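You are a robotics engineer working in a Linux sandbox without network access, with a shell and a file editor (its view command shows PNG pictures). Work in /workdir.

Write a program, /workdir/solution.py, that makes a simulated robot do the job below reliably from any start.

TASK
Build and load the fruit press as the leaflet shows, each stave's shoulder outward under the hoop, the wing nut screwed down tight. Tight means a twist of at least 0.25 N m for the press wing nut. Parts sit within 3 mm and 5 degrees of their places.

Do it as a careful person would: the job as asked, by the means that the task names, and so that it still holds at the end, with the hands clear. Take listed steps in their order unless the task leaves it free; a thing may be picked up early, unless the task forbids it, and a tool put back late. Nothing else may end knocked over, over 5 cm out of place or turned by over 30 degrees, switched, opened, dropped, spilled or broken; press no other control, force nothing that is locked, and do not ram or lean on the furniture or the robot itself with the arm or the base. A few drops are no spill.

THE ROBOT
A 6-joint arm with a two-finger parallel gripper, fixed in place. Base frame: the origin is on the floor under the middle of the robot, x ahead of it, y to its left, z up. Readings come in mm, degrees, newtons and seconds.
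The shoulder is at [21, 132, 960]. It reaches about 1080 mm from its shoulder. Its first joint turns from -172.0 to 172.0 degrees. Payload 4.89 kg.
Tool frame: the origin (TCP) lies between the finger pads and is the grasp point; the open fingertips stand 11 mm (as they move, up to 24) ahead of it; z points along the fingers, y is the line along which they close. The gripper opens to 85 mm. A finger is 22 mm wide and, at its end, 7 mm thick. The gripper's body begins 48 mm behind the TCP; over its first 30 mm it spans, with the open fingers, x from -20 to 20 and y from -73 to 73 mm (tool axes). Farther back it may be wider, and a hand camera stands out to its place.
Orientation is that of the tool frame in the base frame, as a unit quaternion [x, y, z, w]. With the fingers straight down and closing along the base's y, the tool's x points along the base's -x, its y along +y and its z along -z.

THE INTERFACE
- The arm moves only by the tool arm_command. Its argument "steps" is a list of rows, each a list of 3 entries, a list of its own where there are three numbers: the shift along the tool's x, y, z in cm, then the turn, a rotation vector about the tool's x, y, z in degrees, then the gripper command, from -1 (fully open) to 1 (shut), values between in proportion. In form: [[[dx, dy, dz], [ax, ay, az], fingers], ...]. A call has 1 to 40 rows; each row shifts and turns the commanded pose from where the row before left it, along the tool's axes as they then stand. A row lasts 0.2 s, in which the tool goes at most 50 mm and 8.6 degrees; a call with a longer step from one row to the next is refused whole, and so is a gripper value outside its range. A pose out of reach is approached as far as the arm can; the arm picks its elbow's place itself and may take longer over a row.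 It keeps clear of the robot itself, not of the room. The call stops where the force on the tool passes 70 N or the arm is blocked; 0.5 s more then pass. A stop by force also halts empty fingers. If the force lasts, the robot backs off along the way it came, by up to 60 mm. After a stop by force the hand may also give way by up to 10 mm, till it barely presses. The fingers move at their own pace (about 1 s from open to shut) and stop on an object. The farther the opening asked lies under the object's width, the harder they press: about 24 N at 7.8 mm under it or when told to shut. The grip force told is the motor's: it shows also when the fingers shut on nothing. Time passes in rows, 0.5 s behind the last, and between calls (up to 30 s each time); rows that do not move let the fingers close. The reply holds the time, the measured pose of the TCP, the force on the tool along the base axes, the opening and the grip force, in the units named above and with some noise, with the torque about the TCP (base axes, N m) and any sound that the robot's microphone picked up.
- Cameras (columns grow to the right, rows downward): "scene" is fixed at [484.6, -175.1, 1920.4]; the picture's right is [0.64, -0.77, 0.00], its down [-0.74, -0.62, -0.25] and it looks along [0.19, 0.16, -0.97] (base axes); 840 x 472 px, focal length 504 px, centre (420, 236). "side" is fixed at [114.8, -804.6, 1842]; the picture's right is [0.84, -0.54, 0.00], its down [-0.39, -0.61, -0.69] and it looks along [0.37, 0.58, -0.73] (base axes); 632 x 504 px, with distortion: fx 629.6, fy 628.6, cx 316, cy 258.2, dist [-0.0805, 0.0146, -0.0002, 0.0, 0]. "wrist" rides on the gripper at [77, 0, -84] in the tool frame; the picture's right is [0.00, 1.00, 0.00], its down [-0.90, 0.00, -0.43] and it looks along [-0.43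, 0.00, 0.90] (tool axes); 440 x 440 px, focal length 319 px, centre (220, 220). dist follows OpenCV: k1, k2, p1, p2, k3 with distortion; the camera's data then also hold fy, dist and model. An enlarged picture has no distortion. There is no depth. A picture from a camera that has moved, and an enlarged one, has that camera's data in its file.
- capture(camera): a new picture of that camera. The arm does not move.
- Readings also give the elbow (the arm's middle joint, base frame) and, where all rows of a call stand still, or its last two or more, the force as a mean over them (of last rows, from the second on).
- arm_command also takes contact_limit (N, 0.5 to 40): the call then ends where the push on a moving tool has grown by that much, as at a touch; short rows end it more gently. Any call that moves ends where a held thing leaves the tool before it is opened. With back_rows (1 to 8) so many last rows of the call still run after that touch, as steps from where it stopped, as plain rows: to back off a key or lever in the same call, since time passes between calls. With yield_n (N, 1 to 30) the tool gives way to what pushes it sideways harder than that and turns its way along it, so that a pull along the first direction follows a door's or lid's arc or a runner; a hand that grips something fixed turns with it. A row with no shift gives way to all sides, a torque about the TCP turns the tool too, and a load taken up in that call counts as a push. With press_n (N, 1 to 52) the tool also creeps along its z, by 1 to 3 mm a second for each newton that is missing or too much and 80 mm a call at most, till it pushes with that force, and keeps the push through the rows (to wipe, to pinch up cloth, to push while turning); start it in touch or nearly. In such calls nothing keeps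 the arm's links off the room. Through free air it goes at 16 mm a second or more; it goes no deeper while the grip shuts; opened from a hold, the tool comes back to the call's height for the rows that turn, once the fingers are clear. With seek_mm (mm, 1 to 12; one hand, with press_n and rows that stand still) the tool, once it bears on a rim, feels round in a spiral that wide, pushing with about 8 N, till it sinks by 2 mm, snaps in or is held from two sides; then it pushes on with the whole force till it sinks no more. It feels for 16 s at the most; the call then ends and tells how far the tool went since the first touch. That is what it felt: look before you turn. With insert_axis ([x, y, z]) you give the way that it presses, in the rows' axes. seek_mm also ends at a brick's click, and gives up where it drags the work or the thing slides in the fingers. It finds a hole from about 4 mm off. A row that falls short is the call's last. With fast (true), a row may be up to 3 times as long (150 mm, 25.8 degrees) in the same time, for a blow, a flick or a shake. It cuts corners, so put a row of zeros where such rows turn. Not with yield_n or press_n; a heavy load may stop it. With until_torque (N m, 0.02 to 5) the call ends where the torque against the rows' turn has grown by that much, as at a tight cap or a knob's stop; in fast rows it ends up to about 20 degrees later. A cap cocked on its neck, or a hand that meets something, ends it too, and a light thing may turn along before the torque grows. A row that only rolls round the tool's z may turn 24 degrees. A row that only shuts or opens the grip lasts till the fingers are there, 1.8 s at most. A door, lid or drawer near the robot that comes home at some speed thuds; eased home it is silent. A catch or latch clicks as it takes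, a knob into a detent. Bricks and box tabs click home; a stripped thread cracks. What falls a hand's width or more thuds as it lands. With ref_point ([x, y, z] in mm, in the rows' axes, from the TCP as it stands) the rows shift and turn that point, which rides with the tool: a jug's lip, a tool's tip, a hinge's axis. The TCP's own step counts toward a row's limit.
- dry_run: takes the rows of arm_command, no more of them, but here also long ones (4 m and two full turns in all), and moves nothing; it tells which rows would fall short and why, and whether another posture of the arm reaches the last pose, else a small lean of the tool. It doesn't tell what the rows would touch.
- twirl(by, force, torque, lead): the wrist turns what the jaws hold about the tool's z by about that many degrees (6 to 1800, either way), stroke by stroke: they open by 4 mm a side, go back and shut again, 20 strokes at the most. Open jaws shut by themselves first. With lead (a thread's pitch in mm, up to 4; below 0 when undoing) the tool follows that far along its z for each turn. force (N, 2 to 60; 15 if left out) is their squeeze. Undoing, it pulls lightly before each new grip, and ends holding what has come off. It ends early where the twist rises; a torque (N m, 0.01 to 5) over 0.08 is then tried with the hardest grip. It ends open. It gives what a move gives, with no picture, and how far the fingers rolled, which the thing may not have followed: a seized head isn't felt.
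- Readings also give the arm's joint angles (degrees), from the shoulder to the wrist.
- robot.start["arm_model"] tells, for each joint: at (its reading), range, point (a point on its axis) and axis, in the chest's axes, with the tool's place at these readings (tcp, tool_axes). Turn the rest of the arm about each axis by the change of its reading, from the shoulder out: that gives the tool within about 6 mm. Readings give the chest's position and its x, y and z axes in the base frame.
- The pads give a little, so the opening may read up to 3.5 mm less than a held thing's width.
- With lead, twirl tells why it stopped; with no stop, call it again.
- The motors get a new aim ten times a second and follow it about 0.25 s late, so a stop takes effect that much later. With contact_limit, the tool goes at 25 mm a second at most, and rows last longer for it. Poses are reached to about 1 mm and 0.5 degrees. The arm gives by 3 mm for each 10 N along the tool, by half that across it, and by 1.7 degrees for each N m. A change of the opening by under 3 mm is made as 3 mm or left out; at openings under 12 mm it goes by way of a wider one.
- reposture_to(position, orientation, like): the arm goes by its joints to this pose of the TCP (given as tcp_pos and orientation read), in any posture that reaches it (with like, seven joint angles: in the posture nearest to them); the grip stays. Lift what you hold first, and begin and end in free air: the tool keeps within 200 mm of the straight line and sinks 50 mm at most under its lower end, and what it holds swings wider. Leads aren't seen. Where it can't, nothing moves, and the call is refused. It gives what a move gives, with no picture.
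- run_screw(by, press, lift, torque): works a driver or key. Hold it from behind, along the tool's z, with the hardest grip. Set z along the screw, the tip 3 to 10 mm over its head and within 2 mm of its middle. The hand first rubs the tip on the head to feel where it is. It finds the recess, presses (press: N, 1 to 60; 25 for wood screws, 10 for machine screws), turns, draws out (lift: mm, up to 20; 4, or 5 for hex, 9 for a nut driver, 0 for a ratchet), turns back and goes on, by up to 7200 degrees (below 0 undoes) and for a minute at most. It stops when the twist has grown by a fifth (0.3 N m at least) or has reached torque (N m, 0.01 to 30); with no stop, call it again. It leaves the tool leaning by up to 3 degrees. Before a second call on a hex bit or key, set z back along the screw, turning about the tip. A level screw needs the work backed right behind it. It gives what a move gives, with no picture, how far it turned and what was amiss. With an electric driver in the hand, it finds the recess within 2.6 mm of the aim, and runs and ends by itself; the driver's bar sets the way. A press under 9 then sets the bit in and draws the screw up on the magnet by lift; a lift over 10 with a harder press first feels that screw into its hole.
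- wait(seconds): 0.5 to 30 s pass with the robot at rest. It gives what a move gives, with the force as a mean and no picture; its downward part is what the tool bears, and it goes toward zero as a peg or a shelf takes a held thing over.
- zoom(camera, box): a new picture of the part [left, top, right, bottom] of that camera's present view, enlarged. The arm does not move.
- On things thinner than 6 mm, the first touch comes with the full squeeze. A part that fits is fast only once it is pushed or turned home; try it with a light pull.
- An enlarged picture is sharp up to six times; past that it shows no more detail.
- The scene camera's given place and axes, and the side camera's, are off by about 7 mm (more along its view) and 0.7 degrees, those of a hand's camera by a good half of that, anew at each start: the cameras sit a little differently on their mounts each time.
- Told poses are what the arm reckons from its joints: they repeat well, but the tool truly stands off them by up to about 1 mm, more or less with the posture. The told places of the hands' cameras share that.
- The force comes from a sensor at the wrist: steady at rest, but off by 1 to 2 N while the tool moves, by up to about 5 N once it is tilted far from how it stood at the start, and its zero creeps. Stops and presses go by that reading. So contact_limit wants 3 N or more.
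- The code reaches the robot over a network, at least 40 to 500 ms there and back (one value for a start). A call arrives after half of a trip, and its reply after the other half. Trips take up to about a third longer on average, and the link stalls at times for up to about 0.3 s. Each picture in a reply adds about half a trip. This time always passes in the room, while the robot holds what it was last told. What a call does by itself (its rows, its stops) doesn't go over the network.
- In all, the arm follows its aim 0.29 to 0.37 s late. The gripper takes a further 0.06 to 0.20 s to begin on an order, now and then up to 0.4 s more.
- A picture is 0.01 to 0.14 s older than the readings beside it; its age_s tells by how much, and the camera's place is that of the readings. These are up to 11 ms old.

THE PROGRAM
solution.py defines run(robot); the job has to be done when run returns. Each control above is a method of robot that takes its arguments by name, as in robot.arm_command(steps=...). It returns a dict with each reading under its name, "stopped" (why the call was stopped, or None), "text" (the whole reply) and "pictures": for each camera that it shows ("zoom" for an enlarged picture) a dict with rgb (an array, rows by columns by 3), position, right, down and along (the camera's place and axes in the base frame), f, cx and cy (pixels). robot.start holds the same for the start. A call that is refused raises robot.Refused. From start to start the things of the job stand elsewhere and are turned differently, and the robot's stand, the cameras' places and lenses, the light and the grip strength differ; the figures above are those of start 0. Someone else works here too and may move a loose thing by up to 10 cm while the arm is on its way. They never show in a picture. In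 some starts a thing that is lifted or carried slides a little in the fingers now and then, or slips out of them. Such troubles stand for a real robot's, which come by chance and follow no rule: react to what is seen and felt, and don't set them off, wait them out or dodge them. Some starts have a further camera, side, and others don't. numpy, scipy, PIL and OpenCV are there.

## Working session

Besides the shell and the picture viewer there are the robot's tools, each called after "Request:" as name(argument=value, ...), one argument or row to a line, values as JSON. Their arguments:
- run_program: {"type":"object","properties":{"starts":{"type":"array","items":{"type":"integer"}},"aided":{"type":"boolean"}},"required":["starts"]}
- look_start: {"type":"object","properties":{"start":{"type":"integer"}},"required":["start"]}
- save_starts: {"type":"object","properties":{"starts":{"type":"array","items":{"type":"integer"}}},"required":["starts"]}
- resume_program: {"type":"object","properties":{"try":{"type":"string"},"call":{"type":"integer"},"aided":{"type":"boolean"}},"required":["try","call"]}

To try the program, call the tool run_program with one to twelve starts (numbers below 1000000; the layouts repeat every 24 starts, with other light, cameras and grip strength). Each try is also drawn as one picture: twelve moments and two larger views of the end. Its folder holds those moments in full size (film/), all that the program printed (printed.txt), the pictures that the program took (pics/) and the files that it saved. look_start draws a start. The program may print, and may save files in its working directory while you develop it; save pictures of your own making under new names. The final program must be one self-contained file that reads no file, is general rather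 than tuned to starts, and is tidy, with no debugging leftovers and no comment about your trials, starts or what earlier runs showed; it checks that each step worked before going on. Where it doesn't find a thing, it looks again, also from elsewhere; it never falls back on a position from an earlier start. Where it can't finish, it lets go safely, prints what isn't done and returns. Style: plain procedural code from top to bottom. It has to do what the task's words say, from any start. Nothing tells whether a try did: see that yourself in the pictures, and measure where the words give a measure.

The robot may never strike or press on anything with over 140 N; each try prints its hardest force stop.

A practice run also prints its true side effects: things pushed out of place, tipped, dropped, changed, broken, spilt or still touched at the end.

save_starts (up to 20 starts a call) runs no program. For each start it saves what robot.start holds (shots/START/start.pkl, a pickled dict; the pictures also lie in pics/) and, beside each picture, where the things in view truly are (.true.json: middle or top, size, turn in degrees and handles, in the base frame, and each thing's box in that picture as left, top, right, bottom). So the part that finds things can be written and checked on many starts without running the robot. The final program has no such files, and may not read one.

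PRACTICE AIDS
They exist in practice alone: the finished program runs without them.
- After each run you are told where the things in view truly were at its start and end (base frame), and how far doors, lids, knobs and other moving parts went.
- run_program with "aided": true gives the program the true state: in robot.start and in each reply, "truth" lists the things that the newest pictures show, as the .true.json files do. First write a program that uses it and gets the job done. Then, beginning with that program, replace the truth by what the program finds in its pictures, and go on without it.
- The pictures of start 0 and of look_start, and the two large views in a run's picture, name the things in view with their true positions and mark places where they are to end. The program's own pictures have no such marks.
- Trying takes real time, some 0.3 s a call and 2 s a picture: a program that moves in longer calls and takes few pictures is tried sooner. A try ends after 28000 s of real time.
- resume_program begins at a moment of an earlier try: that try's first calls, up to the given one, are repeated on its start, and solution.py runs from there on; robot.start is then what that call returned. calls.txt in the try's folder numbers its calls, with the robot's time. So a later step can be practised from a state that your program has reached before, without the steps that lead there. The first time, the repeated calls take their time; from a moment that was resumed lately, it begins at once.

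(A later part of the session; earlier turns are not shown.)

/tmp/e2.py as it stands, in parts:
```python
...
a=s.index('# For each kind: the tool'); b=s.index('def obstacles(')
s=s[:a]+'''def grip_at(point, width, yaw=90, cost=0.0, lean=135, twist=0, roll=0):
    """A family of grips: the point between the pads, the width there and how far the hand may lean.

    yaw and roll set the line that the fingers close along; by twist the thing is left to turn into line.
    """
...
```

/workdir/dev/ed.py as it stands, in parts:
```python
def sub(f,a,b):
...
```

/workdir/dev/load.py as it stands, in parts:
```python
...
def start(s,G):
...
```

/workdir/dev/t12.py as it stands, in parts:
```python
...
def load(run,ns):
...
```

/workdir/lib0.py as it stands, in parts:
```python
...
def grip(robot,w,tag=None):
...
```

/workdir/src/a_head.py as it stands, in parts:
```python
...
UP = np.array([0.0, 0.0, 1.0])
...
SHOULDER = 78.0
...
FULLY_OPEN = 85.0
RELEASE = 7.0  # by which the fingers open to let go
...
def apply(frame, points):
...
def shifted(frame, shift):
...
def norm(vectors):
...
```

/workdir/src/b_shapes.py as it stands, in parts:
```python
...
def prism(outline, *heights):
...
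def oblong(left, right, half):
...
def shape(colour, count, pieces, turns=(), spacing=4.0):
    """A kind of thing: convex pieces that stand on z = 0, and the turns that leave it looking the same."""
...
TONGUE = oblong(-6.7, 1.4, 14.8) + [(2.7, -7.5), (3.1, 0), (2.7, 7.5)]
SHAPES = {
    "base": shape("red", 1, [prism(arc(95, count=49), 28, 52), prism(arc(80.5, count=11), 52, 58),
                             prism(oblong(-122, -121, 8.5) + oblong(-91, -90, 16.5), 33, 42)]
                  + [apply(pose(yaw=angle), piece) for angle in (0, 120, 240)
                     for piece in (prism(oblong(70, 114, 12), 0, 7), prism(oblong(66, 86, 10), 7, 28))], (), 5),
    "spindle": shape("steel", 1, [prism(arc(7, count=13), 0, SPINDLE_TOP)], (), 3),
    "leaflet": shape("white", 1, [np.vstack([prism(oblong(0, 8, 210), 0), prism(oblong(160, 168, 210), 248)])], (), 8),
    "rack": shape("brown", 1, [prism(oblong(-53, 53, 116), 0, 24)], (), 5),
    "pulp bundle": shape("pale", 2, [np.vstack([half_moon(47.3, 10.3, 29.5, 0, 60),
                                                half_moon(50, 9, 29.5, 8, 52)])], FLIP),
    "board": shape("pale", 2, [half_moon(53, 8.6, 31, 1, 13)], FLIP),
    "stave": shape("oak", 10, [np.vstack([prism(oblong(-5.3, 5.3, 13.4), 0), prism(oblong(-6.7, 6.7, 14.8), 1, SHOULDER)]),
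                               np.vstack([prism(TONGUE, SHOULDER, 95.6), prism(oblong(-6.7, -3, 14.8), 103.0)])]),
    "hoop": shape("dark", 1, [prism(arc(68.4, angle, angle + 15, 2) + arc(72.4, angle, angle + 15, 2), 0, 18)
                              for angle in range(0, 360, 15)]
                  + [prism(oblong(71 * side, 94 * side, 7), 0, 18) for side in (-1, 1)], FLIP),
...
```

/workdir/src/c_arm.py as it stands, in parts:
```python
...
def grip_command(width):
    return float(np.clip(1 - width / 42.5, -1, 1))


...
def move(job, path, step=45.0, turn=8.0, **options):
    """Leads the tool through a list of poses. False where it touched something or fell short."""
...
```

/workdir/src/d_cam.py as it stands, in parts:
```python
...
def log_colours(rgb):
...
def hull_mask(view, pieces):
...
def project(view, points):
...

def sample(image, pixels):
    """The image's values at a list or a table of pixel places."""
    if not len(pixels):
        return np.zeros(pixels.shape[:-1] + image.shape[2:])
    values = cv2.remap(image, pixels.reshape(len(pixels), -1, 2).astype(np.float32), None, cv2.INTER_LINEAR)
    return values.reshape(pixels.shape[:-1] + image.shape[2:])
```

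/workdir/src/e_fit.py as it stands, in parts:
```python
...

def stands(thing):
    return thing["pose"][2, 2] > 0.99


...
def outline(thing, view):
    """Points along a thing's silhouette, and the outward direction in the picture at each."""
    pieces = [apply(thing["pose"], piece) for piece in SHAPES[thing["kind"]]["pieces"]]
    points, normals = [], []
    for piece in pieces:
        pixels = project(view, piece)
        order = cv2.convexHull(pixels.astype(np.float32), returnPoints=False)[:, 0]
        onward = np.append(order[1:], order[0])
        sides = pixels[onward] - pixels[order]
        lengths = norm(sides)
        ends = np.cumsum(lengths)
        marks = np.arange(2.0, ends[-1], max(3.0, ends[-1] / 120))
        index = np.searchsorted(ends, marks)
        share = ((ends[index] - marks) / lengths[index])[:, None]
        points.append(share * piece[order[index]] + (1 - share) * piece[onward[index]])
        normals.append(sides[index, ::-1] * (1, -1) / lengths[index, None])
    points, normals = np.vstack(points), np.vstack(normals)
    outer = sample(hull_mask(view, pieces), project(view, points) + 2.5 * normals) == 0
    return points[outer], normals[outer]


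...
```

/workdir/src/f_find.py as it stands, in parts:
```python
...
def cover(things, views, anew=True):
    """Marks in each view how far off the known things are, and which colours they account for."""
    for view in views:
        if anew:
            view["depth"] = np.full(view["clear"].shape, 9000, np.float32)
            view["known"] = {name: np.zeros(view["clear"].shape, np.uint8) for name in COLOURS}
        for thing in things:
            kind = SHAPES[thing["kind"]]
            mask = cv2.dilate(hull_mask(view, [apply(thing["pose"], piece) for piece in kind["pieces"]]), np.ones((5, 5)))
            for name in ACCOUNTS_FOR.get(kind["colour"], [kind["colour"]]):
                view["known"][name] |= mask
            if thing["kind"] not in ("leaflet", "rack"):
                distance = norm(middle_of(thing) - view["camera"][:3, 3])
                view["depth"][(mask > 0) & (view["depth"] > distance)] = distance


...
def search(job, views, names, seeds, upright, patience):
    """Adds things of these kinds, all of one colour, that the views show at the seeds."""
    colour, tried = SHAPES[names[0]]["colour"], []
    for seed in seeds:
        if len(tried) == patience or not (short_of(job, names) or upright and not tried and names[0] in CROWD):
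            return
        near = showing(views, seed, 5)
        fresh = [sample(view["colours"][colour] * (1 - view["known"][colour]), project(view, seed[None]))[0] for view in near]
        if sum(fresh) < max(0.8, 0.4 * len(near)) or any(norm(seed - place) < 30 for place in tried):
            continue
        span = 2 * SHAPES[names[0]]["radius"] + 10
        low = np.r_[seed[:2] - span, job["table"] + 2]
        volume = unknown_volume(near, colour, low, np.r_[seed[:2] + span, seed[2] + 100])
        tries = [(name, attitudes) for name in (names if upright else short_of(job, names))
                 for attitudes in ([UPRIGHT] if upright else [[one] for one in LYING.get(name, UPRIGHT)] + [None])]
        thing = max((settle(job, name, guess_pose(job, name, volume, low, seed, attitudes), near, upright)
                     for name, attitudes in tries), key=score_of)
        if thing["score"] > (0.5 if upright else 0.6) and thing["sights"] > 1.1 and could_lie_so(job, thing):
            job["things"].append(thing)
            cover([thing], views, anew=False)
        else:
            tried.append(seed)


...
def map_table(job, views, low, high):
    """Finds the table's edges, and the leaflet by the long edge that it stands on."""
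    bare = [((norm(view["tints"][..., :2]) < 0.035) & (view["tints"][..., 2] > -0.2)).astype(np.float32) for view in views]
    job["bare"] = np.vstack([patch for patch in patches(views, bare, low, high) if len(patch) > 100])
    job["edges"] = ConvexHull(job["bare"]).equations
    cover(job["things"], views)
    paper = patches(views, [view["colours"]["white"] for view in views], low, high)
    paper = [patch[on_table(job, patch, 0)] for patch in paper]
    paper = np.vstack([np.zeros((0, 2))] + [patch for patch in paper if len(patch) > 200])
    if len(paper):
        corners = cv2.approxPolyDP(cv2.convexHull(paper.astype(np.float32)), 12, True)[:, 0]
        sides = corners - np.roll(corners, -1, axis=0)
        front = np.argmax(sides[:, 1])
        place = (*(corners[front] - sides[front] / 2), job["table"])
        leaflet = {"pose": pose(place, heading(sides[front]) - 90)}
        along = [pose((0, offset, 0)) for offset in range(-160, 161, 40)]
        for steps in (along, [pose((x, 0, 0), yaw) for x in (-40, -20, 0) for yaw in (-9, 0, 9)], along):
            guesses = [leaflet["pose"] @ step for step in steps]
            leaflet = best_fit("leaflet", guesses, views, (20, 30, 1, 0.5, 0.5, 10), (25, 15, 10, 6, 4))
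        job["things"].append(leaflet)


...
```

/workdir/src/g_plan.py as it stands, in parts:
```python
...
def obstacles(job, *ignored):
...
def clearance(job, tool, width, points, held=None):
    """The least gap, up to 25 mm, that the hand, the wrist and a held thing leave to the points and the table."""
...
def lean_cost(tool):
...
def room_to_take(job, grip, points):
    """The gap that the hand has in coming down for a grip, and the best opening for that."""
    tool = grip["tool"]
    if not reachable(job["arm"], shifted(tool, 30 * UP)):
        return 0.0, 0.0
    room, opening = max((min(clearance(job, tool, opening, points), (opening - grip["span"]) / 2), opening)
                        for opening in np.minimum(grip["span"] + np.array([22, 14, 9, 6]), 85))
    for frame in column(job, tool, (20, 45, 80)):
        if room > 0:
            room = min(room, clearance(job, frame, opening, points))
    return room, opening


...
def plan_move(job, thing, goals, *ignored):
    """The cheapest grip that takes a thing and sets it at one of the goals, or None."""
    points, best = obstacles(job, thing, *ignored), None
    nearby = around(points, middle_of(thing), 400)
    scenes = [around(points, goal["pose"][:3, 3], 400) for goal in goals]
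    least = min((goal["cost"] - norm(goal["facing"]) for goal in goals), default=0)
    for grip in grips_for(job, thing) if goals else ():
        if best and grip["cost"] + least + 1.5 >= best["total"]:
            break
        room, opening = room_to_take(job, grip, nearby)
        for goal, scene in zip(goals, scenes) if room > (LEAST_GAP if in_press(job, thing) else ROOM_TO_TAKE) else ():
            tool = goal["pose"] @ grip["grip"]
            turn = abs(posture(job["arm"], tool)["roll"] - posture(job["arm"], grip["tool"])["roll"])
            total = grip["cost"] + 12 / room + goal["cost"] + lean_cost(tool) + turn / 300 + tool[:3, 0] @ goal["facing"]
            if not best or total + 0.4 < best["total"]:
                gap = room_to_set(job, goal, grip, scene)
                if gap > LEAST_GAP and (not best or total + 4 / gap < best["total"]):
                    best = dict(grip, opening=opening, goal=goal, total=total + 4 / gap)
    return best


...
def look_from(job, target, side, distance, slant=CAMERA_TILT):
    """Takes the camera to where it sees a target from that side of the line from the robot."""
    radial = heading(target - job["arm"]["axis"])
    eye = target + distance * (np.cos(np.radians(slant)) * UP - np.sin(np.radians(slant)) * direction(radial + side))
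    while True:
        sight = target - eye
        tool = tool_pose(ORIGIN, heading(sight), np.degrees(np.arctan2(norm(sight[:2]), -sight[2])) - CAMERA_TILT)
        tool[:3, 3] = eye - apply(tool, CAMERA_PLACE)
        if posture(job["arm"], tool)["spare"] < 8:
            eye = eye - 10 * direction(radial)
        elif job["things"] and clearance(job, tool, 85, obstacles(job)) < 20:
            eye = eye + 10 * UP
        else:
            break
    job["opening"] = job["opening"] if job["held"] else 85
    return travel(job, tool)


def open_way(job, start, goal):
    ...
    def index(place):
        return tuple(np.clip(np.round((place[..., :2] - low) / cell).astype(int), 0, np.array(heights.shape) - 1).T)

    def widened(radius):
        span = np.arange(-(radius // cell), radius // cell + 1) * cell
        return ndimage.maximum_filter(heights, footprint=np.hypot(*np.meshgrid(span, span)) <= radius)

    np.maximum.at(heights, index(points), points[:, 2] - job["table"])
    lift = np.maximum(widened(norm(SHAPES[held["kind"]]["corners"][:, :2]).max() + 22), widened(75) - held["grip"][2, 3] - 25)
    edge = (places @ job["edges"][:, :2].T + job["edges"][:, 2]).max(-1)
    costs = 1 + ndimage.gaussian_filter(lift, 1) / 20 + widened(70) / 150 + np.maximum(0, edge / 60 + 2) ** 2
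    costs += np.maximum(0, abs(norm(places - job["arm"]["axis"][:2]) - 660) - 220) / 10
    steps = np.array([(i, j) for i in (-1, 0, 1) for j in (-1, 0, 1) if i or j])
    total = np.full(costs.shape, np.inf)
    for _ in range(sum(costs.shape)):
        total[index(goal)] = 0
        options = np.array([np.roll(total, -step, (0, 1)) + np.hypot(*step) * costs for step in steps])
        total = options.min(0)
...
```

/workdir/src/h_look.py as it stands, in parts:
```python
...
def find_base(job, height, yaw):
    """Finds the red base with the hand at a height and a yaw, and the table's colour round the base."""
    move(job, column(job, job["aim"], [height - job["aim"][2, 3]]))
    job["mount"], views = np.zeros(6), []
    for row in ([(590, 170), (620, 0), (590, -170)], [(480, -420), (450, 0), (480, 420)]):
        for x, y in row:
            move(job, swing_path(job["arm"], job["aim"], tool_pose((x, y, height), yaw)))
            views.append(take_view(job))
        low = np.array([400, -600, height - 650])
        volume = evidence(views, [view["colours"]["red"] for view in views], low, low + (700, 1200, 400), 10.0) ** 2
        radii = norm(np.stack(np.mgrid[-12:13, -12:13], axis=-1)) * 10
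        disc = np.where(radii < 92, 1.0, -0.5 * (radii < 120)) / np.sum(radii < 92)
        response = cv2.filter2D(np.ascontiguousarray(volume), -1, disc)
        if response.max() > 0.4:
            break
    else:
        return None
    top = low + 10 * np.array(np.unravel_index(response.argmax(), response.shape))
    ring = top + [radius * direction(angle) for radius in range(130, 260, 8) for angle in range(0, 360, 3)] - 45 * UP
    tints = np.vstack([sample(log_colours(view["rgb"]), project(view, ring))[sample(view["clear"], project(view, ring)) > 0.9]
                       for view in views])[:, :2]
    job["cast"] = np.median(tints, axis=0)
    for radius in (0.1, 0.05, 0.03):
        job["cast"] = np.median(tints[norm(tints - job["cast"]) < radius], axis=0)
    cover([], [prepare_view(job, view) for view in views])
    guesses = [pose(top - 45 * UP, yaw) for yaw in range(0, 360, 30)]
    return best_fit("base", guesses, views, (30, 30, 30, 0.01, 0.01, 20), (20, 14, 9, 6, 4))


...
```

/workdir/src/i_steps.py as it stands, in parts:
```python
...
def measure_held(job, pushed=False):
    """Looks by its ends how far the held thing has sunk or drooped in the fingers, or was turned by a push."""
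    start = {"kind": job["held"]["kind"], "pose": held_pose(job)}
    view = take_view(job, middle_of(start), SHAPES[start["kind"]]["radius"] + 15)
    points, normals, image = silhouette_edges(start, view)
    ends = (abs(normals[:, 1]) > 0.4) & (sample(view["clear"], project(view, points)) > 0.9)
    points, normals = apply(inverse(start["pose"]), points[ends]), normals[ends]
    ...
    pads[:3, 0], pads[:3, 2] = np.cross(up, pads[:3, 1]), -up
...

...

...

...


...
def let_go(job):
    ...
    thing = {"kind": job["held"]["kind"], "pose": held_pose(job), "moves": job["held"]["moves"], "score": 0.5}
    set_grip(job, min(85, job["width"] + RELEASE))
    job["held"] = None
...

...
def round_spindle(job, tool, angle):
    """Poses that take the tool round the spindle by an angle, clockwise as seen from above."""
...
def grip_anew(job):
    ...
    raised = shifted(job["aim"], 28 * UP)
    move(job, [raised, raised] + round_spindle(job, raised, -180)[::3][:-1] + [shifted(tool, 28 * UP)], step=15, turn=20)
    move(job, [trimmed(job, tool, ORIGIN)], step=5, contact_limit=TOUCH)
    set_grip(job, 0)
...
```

Request:
resume_program(
  try="023_start32",
  call=314,
  aided=true,
)

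```text
start 32: the program ran to its end; ended at 981 s after 82 calls; force stops 0; side effects: none; picture: runs/030_start32/film.png
truly, at the start (base frame, mm): oak stave middle [606.0, 322.0, 792.0], turned 74.0 degrees; oak stave middle [591.0, 142.0, 792.0], turned 156.0 degrees; oak stave middle [838.0, 28.0, 792.0], turned 179.0 degrees; oak stave middle [609.0, 59.0, 792.0], turned -22.0 degrees; oak stave middle [951.0, -82.0, 792.0], turned 116.0 degrees; oak stave middle [1013.0, 248.0, 792.0], turned 17.0 degrees; oak stave middle [608.0, 259.0, 792.0], turned 78.0 degrees; oak stave middle [739.0, 37.0, 792.0], turned -12.0 degrees; oak stave middle [861.0, 368.0, 792.0], turned -151.0 degrees; oak stave middle [777.0, -254.0, 792.0], turned 33.0 degrees; pulp bundle middle [926.0, 17.0, 771.0], turned 173.0 degrees; half-moon board middle [945.0, 184.0, 747.0], turned 3.0 degrees; pulp bundle middle [699.0, 94.0, 771.0], turned -93.0 degrees; half-moon board middle [678.0, 356.0, 747.0], turned 163.0 degrees; press block middle [914.0, -146.0, 751.0], turned 166.0 degrees; press block middle [663.0, -360.0, 751.0], turned -32.0 degrees
truly, at the end (base frame, mm): oak stave middle [606.0, 322.0, 792.0], turned 74.0 degrees; oak stave middle [591.0, 142.0, 792.0], turned 156.0 degrees; oak stave middle [842.0, 18.0, 793.0], turned -165.0 degrees; oak stave middle [609.0, 59.0, 792.0], turned -22.0 degrees; oak stave middle [951.0, -82.0, 792.0], turned 116.0 degrees; oak stave middle [1013.0, 248.0, 792.0], turned 17.0 degrees; oak stave middle [608.0, 259.0, 792.0], turned 78.0 degrees; oak stave middle [677.0, 13.0, 747.0], turned 25.0 degrees; oak stave middle [861.0, 368.0, 792.0], turned -151.0 degrees; oak stave middle [777.0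, -254.0, 792.0], turned 33.0 degrees; pulp bundle middle [761.0, -70.0, 813.0], turned 90.0 degrees; half-moon board middle [760.0, -69.0, 851.0], turned 90.0 degrees; pulp bundle middle [761.0, -130.0, 813.0], turned -89.0 degrees; half-moon board middle [760.0, -131.0, 851.0], turned -90.0 degrees; press block middle [914.0, -146.0, 751.0], turned 166.0 degrees; press block middle [663.0, -360.0, 751.0], turned -32.0 degrees
solution.py:1831: UserWarning: Gimbal lock detected. Setting third angle to zero since it is not possible to uniquely determine all angles.
  _wrap('take', lambda job, r, b, t, p: _log('TAKE', r, _t(t), _plan(p), 'w', job['width']))
```

```bash
cd /workdir && ./lg 030; grep -E 'press_n' runs/030*/calls.log | cut -c1-150 | tail -22
```

```text
#8 inspect 3s [794. 57.] [2, 4, 6, 8] bo76 st80 st76 
#8 make_way 3s board [793.1 64.2 762.6][147.7 -86.6 -57.5] s0.77 False
#21 inspect 4s [883. 57.] [17, 19, 21] st78 bo70 st89 
#21 drag None board [870. 65.1 748.4][136.1 -74.8 -42.] s0.11
#29 inspect 3s [808. 53.] [23, 25, 27, 29] bo69 st81 st73 
#29 make_way 2s board [808.9 60.1 762.8][170.9 -87.6 -80.2] s0.70 True
#34 TAKE True board [808.9 60.1 762.8][170.9 -87.6 -80.2] s0.70 grip [25.5 0. 7.][90. 0. -90.] w14 o23 c18.6 -> [715.3 430.9 763.8][45.7 -90. 0.] w 14.0
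#36 carry True 1.6s [710. 425. 801.]
#37 held bo [0. 0. -0.][0. 0. -0.] w 14.0 err [-0.1 -1.3 0.4] 90 90 
#39 lower True [0.6 0. -0.3]
#49 inspect 1s [711. 426.] [43, 45, 47, 49] bo79 st89 st88 
#61 inspect 2s [731. 446.] [57, 59, 61] bo93 st97 
#61 drag None board [736. 450.6 762.1][99.1 -90. -53.9] s0.79
#65 inspect 1s [729. 443.] [63, 65] bo93 st92 
#70 TAKE True board [728.7 443.5 741.4][45.8 0. 0.] s0.94 grip [-0.7 24.9 25.8][-90. -15. -180.] w43 o65 c9.1 -> 1 w 43.2
#73 carry True 1.8s [786. -129. 884.]
#74 held bo [0. 0. -0.][-0. 0. -0.] w 43.2 err [0.6 -0.3 -2.] 0 0 
#76 lower True [0. -0.4 0.2]
#82 CHECK True board [-0.1 0.1 -0.9][-0. 0.5 -0.] s0.83
#82 STEP the boards True
#82 END cpu 27
#13 arm_ {'steps': 35, 'press_n': 6} t805.3 p[880.4, 51.9, 769.9] F[0.9, 0.3, 0.1] T[-0.09, 0.14, -0.02] w0.0/32.3  
#53 arm_ {'steps': 15, 'press_n': 5} t907.0 p[730.9, 445.5, 806.6] F[1.0, 1.0, 3.6] T[-0.01, -0.02, 0.02] w20.5/0.3  
```

```bash
cd /workdir && cat > /tmp/e4.py <<'E'
import sys,re; sys.path.insert(0,'dev')
from ed import *
sub('src/b_shapes.py','''    "stave": shape("oak", 10, [np.vstack([prism(oblong(-5.3, 5.3, 13.4), 0), prism(oblong(-6.7, 6.7, 14.8), 1, SHOULDER)]),
                               np.vstack([prism(TONGUE, SHOULDER, 95.6), prism(oblong(-6.7, -3, 14.8), 103.0)])]),
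''','''    "stave": shape("oak", 10, [
        np.vstack([prism(oblong(-5.3, 5.3, 13.4), 0), prism(oblong(-6.7, 6.7, 14.8), 1, SHOULDER)]),
        np.vstack([prism(TONGUE, SHOULDER, 95.6), prism(oblong(-6.7, -3, 14.8), 103.0)])]),
''')
sub('src/b_shapes.py','''    "leaflet": shape("white", 1, [np.vstack([prism(oblong(0, 8, 210), 0), prism(oblong(160, 168, 210), 248)])], (), 8),
    "rack": shape("brown", 1, [prism(oblong(-53, 53, 116), 0, 24)], (), 5),''','''    "leaflet": shape("white", 1, [np.vstack([prism(oblong(0, 8, 210), 0), prism(oblong(160, 168, 210), 248)])],
                     spacing=8),
    "rack": shape("brown", 1, [prism(oblong(-53, 53, 116), 0, 24)], spacing=5),''')
sub('src/b_shapes.py','''SPINDLE_TOP)], (), 3),''','''SPINDLE_TOP)], spacing=3),''')
sub('src/b_shapes.py','''prism(oblong(66, 86, 10), 7, 28))], (), 5),''','''prism(oblong(66, 86, 10), 7, 28))],
                  spacing=5),''')
sub('src/f_find.py','''            mask = cv2.dilate(hull_mask(view, [apply(thing["pose"], piece) for piece in kind["pieces"]]), np.ones((5, 5)))
''','''            mask = cv2.dilate(hull_mask(view, pieces_of(thing)), np.ones((5, 5)))
''')
sub('src/e_fit.py','''    pieces = [apply(thing["pose"], piece) for piece in SHAPES[thing["kind"]]["pieces"]]
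    points, normals = [], []
''','''    pieces, points, normals = pieces_of(thing), [], []
''')
sub('src/e_fit.py','def stands(','''def pieces_of(thing):
    return [apply(thing["pose"], piece) for piece in SHAPES[thing["kind"]]["pieces"]]


def stands(''')
sub('src/f_find.py','''        fresh = [sample(view["colours"][colour] * (1 - view["known"][colour]), project(view, seed[None]))[0] for view in near]
        if sum(fresh) <''','''        fresh = sum(sample(view["colours"][colour] * (1 - view["known"][colour]), project(view, seed[None]))[0]
                    for view in near)
        if fresh <''')
sub('src/f_find.py','''    bare = [((norm(view["tints"][..., :2]) < 0.035) & (view["tints"][..., 2] > -0.2)).astype(np.float32) for view in views]
''','''    bare = [np.float32((norm(view["tints"][..., :2]) < 0.035) & (view["tints"][..., 2] > -0.2)) for view in views]
''')
sub('src/g_plan.py','''            total = grip["cost"] + 12 / room + goal["cost"] + lean_cost(tool) + turn / 300 + tool[:3, 0] @ goal["facing"]
''','''            total = grip["cost"] + 12 / room + turn / 300
            total += goal["cost"] + lean_cost(tool) + tool[:3, 0] @ goal["facing"]
''')
sub('src/g_plan.py','''    lift = np.maximum(widened(norm(SHAPES[held["kind"]]["corners"][:, :2]).max() + 22), widened(75) - held["grip"][2, 3] - 25)
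''','''    half_size = norm(SHAPES[held["kind"]]["corners"][:, :2]).max()
    lift = np.maximum(widened(half_size + 22), widened(75) - held["grip"][2, 3] - 25)
''')
sub('src/h_look.py','''    tints = np.vstack([sample(log_colours(view["rgb"]), project(view, ring))[sample(view["clear"], project(view, ring)) > 0.9]
                       for view in views])[:, :2]
''','''    tints = np.vstack([sample(log_colours(view["rgb"]), project(view, ring))[in_sight(view, ring), :2]
                       for view in views])
''')
sub('src/d_cam.py','def sample(','''def in_sight(view, points):
    return sample(view["clear"], project(view, points)) > 0.9


def sample(''')
sub('src/i_steps.py','''(sample(view["clear"], project(view, points)) > 0.9)''','''in_sight(view, points)''')
sub('src/i_steps.py','''    move(job, [raised, raised] + round_spindle(job, raised, -180)[::3][:-1] + [shifted(tool, 28 * UP)], step=15, turn=20)
''','''    back = round_spindle(job, raised, -180)[::3][:-1]
    move(job, [raised, raised] + back + [shifted(tool, 28 * UP)], step=15, turn=20)
''')
sub('src/c_arm.py','1 - width / 42.5','1 - 2 * width / FULLY_OPEN')
sub('src/g_plan.py','[22, 14, 9, 6]), 85))','[22, 14, 9, 6]), FULLY_OPEN))')
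sub('src/g_plan.py','clearance(job, tool, 85, obstacles(job))','clearance(job, tool, FULLY_OPEN, obstacles(job))')
sub('src/g_plan.py','if job["held"] else 85','if job["held"] else FULLY_OPEN')
t=open('src/i_steps.py').read().replace('min(85, job["width"] + RELEASE)','min(FULLY_OPEN, job["width"] + RELEASE)'); open('src/i_steps.py','w').write(t)
E
python /tmp/e4.py; awk 'length>120{print FILENAME": "FNR": "length}' src/*.py; grep -n 'slant=' src/*.py; ./build.sh
```

```text
src/g_plan.py:256:def look_from(job, target, side, distance, slant=CAMERA_TILT):
src/h_look.py:81:def inspect(job, place, sides=(-50, 50), distance=280, slant=CAMERA_TILT):
1874 solution.py
```

Request:
run_program(
  starts=[12,13,14,15],
)

```text
start 12: the program ran to its end; ended at 1428 s after 498 calls; force stops 0; side effects: none; picture: runs/031_start12/film.png
truly, at the start (base frame, mm): oak stave middle [928.0, 227.0, 792.0], turned -127.0 degrees; oak stave middle [637.0, 289.0, 792.0], turned -16.0 degrees; oak stave middle [787.0, 370.0, 792.0], turned -173.0 degrees; oak stave middle [868.0, 30.0, 792.0], turned -77.0 degrees; oak stave middle [558.0, -254.0, 792.0], turned 155.0 degrees; oak stave middle [875.0, 306.0, 792.0], turned -113.0 degrees; oak stave middle [846.0, -80.0, 792.0], turned -17.0 degrees; oak stave middle [780.0, -54.0, 792.0], turned 104.0 degrees; oak stave middle [850.0, 217.0, 792.0], turned 34.0 degrees; oak stave middle [820.0, 282.0, 792.0], turned 32.0 degrees; pulp bundle middle [582.0, -74.0, 771.0], turned -152.0 degrees; half-moon board middle [650.0, 193.0, 747.0], turned 69.0 degrees; pulp bundle middle [641.0, 53.0, 771.0], turned 60.0 degrees; half-moon board middle [625.0, 368.0, 747.0], turned 66.0 degrees; press block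 middle [707.0, -571.0, 751.0], turned 171.0 degrees; press block middle [596.0, -660.0, 751.0], turned -148.0 degrees
truly, at the end (base frame, mm): oak stave middle [649.0, -131.0, 835.0], turned 162.0 degrees; oak stave middle [747.0, -202.0, 835.0], turned -54.0 degrees; oak stave middle [672.0, -201.0, 834.0], turned -126.0 degrees; oak stave middle [771.0, -130.0, 834.0], turned 18.0 degrees; oak stave middle [673.0, -98.0, 835.0], turned 126.0 degrees; oak stave middle [649.0, -170.0, 834.0], turned -162.0 degrees; oak stave middle [748.0, -98.0, 834.0], turned 54.0 degrees; oak stave middle [710.0, -86.0, 834.0], turned 90.0 degrees; oak stave middle [770.0, -170.0, 834.0], turned -18.0 degrees; oak stave middle [710.0, -214.0, 834.0], turned -90.0 degrees; pulp bundle middle [709.0, -120.0, 813.0], turned 91.0 degrees; half-moon board middle [710.0, -119.0, 851.0], turned 90.0 degrees; pulp bundle middle [709.0, -179.0, 813.0], turned -90.0 degrees; half-moon board middle [710.0, -180.0, 851.0], turned -90.0 degrees; press block middle [710.0, -171.0, 891.0], turned -180.0 degrees; press block middle [710.0, -129.0, 891.0], turned 180.0 degrees
The press is built and loaded, and its nut is tight.

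start 13: the program ran to its end; ended at 1536 s after 510 calls; force stops 0; side effects: none; picture: runs/031_start13/film.png
truly, at the start (base frame, mm): oak stave middle [817.0, 291.0, 792.0], turned 15.0 degrees; oak stave middle [626.0, 423.0, 792.0], turned -109.0 degrees; oak stave middle [827.0, -102.0, 792.0], turned -122.0 degrees; oak stave middle [785.0, -2.0, 792.0], turned 117.0 degrees; oak stave middle [839.0, -14.0, 792.0], turned -173.0 degrees; oak stave middle [821.0, 68.0, 792.0], turned -172.0 degrees; oak stave middle [847.0, 214.0, 792.0], turned 115.0 degrees; oak stave middle [482.0, 296.0, 792.0], turned 8.0 degrees; oak stave middle [693.0, 359.0, 792.0], turned 74.0 degrees; oak stave middle [723.0, 26.0, 792.0], turned 69.0 degrees; pulp bundle middle [474.0, 180.0, 771.0], turned -174.0 degrees; half-moon board middle [590.0, 205.0, 747.0], turned -70.0 degrees; pulp bundle middle [588.0, 43.0, 771.0], turned -140.0 degrees; half-moon board middle [565.0, 314.0, 747.0], turned -80.0 degrees; press block middle [716.0, -261.0, 751.0], turned -90.0 degrees; press block middle [522.0, -445.0, 751.0], turned -98.0 degrees
truly, at the end (base frame, mm): oak stave middle [698.0, -152.0, 835.0], turned -54.0 degrees; oak stave middle [622.0, -151.0, 834.0], turned -126.0 degrees; oak stave middle [721.0, -81.0, 834.0], turned 18.0 degrees; oak stave middle [660.0, -36.0, 834.0], turned 90.0 degrees; oak stave middle [623.0, -48.0, 835.0], turned 126.0 degrees; oak stave middle [600.0, -80.0, 834.0], turned 162.0 degrees; oak stave middle [721.0, -120.0, 834.0], turned -18.0 degrees; oak stave middle [599.0, -120.0, 834.0], turned -162.0 degrees; oak stave middle [660.0, -164.0, 835.0], turned -90.0 degrees; oak stave middle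 [698.0, -49.0, 834.0], turned 54.0 degrees; pulp bundle middle [660.0, -129.0, 813.0], turned -90.0 degrees; half-moon board middle [661.0, -131.0, 851.0], turned -90.0 degrees; pulp bundle middle [661.0, -71.0, 813.0], turned 91.0 degrees; half-moon board middle [661.0, -70.0, 851.0], turned 89.0 degrees; press block middle [682.0, -100.0, 869.0], turned -90.0 degrees; press block middle [660.0, -121.0, 891.0], turned 0.0 degrees
The press is built and loaded, and its nut is tight.

start 14: the program ran to its end; ended at 42 s after 27 calls; force stops 0; side effects: none; picture: runs/031_start14/film.png
truly, at the start (base frame, mm): oak stave middle [655.0, -631.0, 792.0], turned 122.0 degrees; oak stave middle [326.0, -340.0, 792.0], turned 164.0 degrees; oak stave middle [329.0, -477.0, 792.0], turned 167.0 degrees; oak stave middle [148.0, -593.0, 792.0], turned 74.0 degrees; oak stave middle [509.0, -323.0, 792.0], turned -109.0 degrees; oak stave middle [593.0, -567.0, 792.0], turned -48.0 degrees; oak stave middle [514.0, -716.0, 792.0], turned -79.0 degrees; oak stave middle [413.0, -705.0, 792.0], turned 23.0 degrees; oak stave middle [677.0, -485.0, 792.0], turned -15.0 degrees; oak stave middle [374.0, -520.0, 792.0], turned -25.0 degrees; pulp bundle middle [453.0, -658.0, 771.0], turned -139.0 degrees; half-moon board middle [453.0, -355.0, 747.0], turned -126.0 degrees; pulp bundle middle [398.0, -408.0, 771.0], turned 51.0 degrees; half-moon board middle [496.0, -219.0, 747.0], turned -57.0 degrees; press block middle [-83.0, -797.0, 751.0], turned -58.0 degrees; press block middle [-165.0, -920.0, 751.0], turned 48.0 degrees
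truly, at the end (base frame, mm): oak stave middle [655.0, -631.0, 792.0], turned 122.0 degrees; oak stave middle [326.0, -340.0, 792.0], turned 164.0 degrees; oak stave middle [329.0, -477.0, 792.0], turned 167.0 degrees; oak stave middle [148.0, -593.0, 792.0], turned 74.0 degrees; oak stave middle [509.0, -323.0, 792.0], turned -109.0 degrees; oak stave middle [593.0, -567.0, 792.0], turned -48.0 degrees; oak stave middle [514.0, -716.0, 792.0], turned -79.0 degrees; oak stave middle [413.0, -705.0, 792.0], turned 23.0 degrees; oak stave middle [677.0, -485.0, 792.0], turned -15.0 degrees; oak stave middle [374.0, -520.0, 792.0], turned -25.0 degrees; pulp bundle middle [453.0, -658.0, 771.0], turned -139.0 degrees; half-moon board middle [453.0, -355.0, 747.0], turned -126.0 degrees; pulp bundle middle [398.0, -408.0, 771.0], turned 51.0 degrees; half-moon board middle [496.0, -219.0, 747.0], turned -57.0 degrees; press block middle [-83.0, -797.0, 751.0], turned -58.0 degrees; press block middle [-165.0, -920.0, 751.0], turned 48.0 degrees
Not done: the pulp bundles, the boards, the staves, the hoop, the lower blocks, the upper blocks, the wing nut, tightening the nut.

start 15: the program ran to its end; ended at 1640 s after 532 calls; force stops 0; side effects: none; picture: runs/031_start15/film.png
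truly, at the start (base frame, mm): oak stave middle [856.0, 77.0, 792.0], turned 98.0 degrees; oak stave middle [658.0, 91.0, 792.0], turned -111.0 degrees; oak stave middle [806.0, 247.0, 792.0], turned -35.0 degrees; oak stave middle [1006.0, -16.0, 792.0], turned -26.0 degrees; oak stave middle [640.0, 279.0, 792.0], turned -158.0 degrees; oak stave middle [812.0, 397.0, 792.0], turned 28.0 degrees; oak stave middle [660.0, 418.0, 792.0], turned 147.0 degrees; oak stave middle [797.0, 196.0, 792.0], turned 84.0 degrees; oak stave middle [726.0, 429.0, 792.0], turned -151.0 degrees; oak stave middle [945.0, -87.0, 792.0], turned -121.0 degrees; pulp bundle middle [754.0, 123.0, 771.0], turned -96.0 degrees; half-moon board middle [723.0, 271.0, 747.0], turned -90.0 degrees; pulp bundle middle [715.0, 193.0, 771.0], turned -95.0 degrees; half-moon board middle [728.0, 340.0, 747.0], turned -83.0 degrees; press block middle [738.0, -421.0, 751.0], turned 123.0 degrees; press block middle [794.0, -226.0, 751.0], turned -173.0 degrees
truly, at the end (base frame, mm): oak stave middle [810.0, 14.0, 834.0], turned 90.0 degrees; oak stave middle [773.0, 2.0, 834.0], turned 126.0 degrees; oak stave middle [848.0, -102.0, 834.0], turned -54.0 degrees; oak stave middle [871.0, -31.0, 834.0], turned 18.0 degrees; oak stave middle [749.0, -30.0, 834.0], turned 162.0 degrees; oak stave middle [810.0, -114.0, 835.0], turned -90.0 degrees; oak stave middle [772.0, -102.0, 834.0], turned -126.0 degrees; oak stave middle [871.0, -70.0, 834.0], turned -18.0 degrees; oak stave middle [749.0, -70.0, 834.0], turned -162.0 degrees; oak stave middle [848.0, 2.0, 834.0], turned 54.0 degrees; pulp bundle middle [810.0, -21.0, 813.0], turned 90.0 degrees; half-moon board middle [809.0, -81.0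, 851.0], turned -91.0 degrees; pulp bundle middle [809.0, -80.0, 813.0], turned -90.0 degrees; half-moon board middle [811.0, -20.0, 851.0], turned 91.0 degrees; press block middle [810.0, -72.0, 891.0], turned 180.0 degrees; press block middle [789.0, -50.0, 869.0], turned -90.0 degrees
The press is built and loaded, and its nut is tight.
```

```bash
cd /workdir; ./lf 031_start12 031_start13 031_start14 031_start15
```

```text
== 031_start12
#47 survey 25s  le73 ra82 bo88 bo91 pu94 pu86 st84 st85 st77 st72 st86 st85 st82 st86 st88 st85 bl93 bl88 bl85 bl85 bl50 wi89 ho64
#495 tighten True 936.8 [0.05, -0.19,
== 031_start13
#47 survey 25s  le63 ra78 bo93 pu90 bo91 pu94 st85 st85 st94 st93 st93 st93 st92 st93 st92 st90 bl93 bl87 bl88 bl87 wi87 ho66
#219 held st [0. -0. -3.1][0. 0. -0.] w 10.0 err SLID
#268 held st [0. 0. -2.7][0. 0. 0.] w 10.0 err SLID
#347 !! stopped in row 13: the held thing left the tool [617.1, -265.8, 830.8] w 0.0
#348 carry False 1.8s [617. -266. 831.]
#355 look_for_fallen None
#507 tighten True 936.0 [-0.01, -0.21
== 031_start14
== 031_start15
#47 survey 24s  le81 ra71 pu93 bo92 bo94 pu89 st93 st91 st93 st96 st96 st87 st87 st92 st88 st95 bl90 bl83 bl89 bl85 wi90 ho60
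#99 make_way 2s board [722.3 270.5 739.8][-90.2 0. -0.] s0.94 True
#138 make_way 1s board [727.7 339.7 739.8][-83.5 -0. -0.] s0.92 True
#529 tighten True 932.8 [0.13, 0.14, 
```

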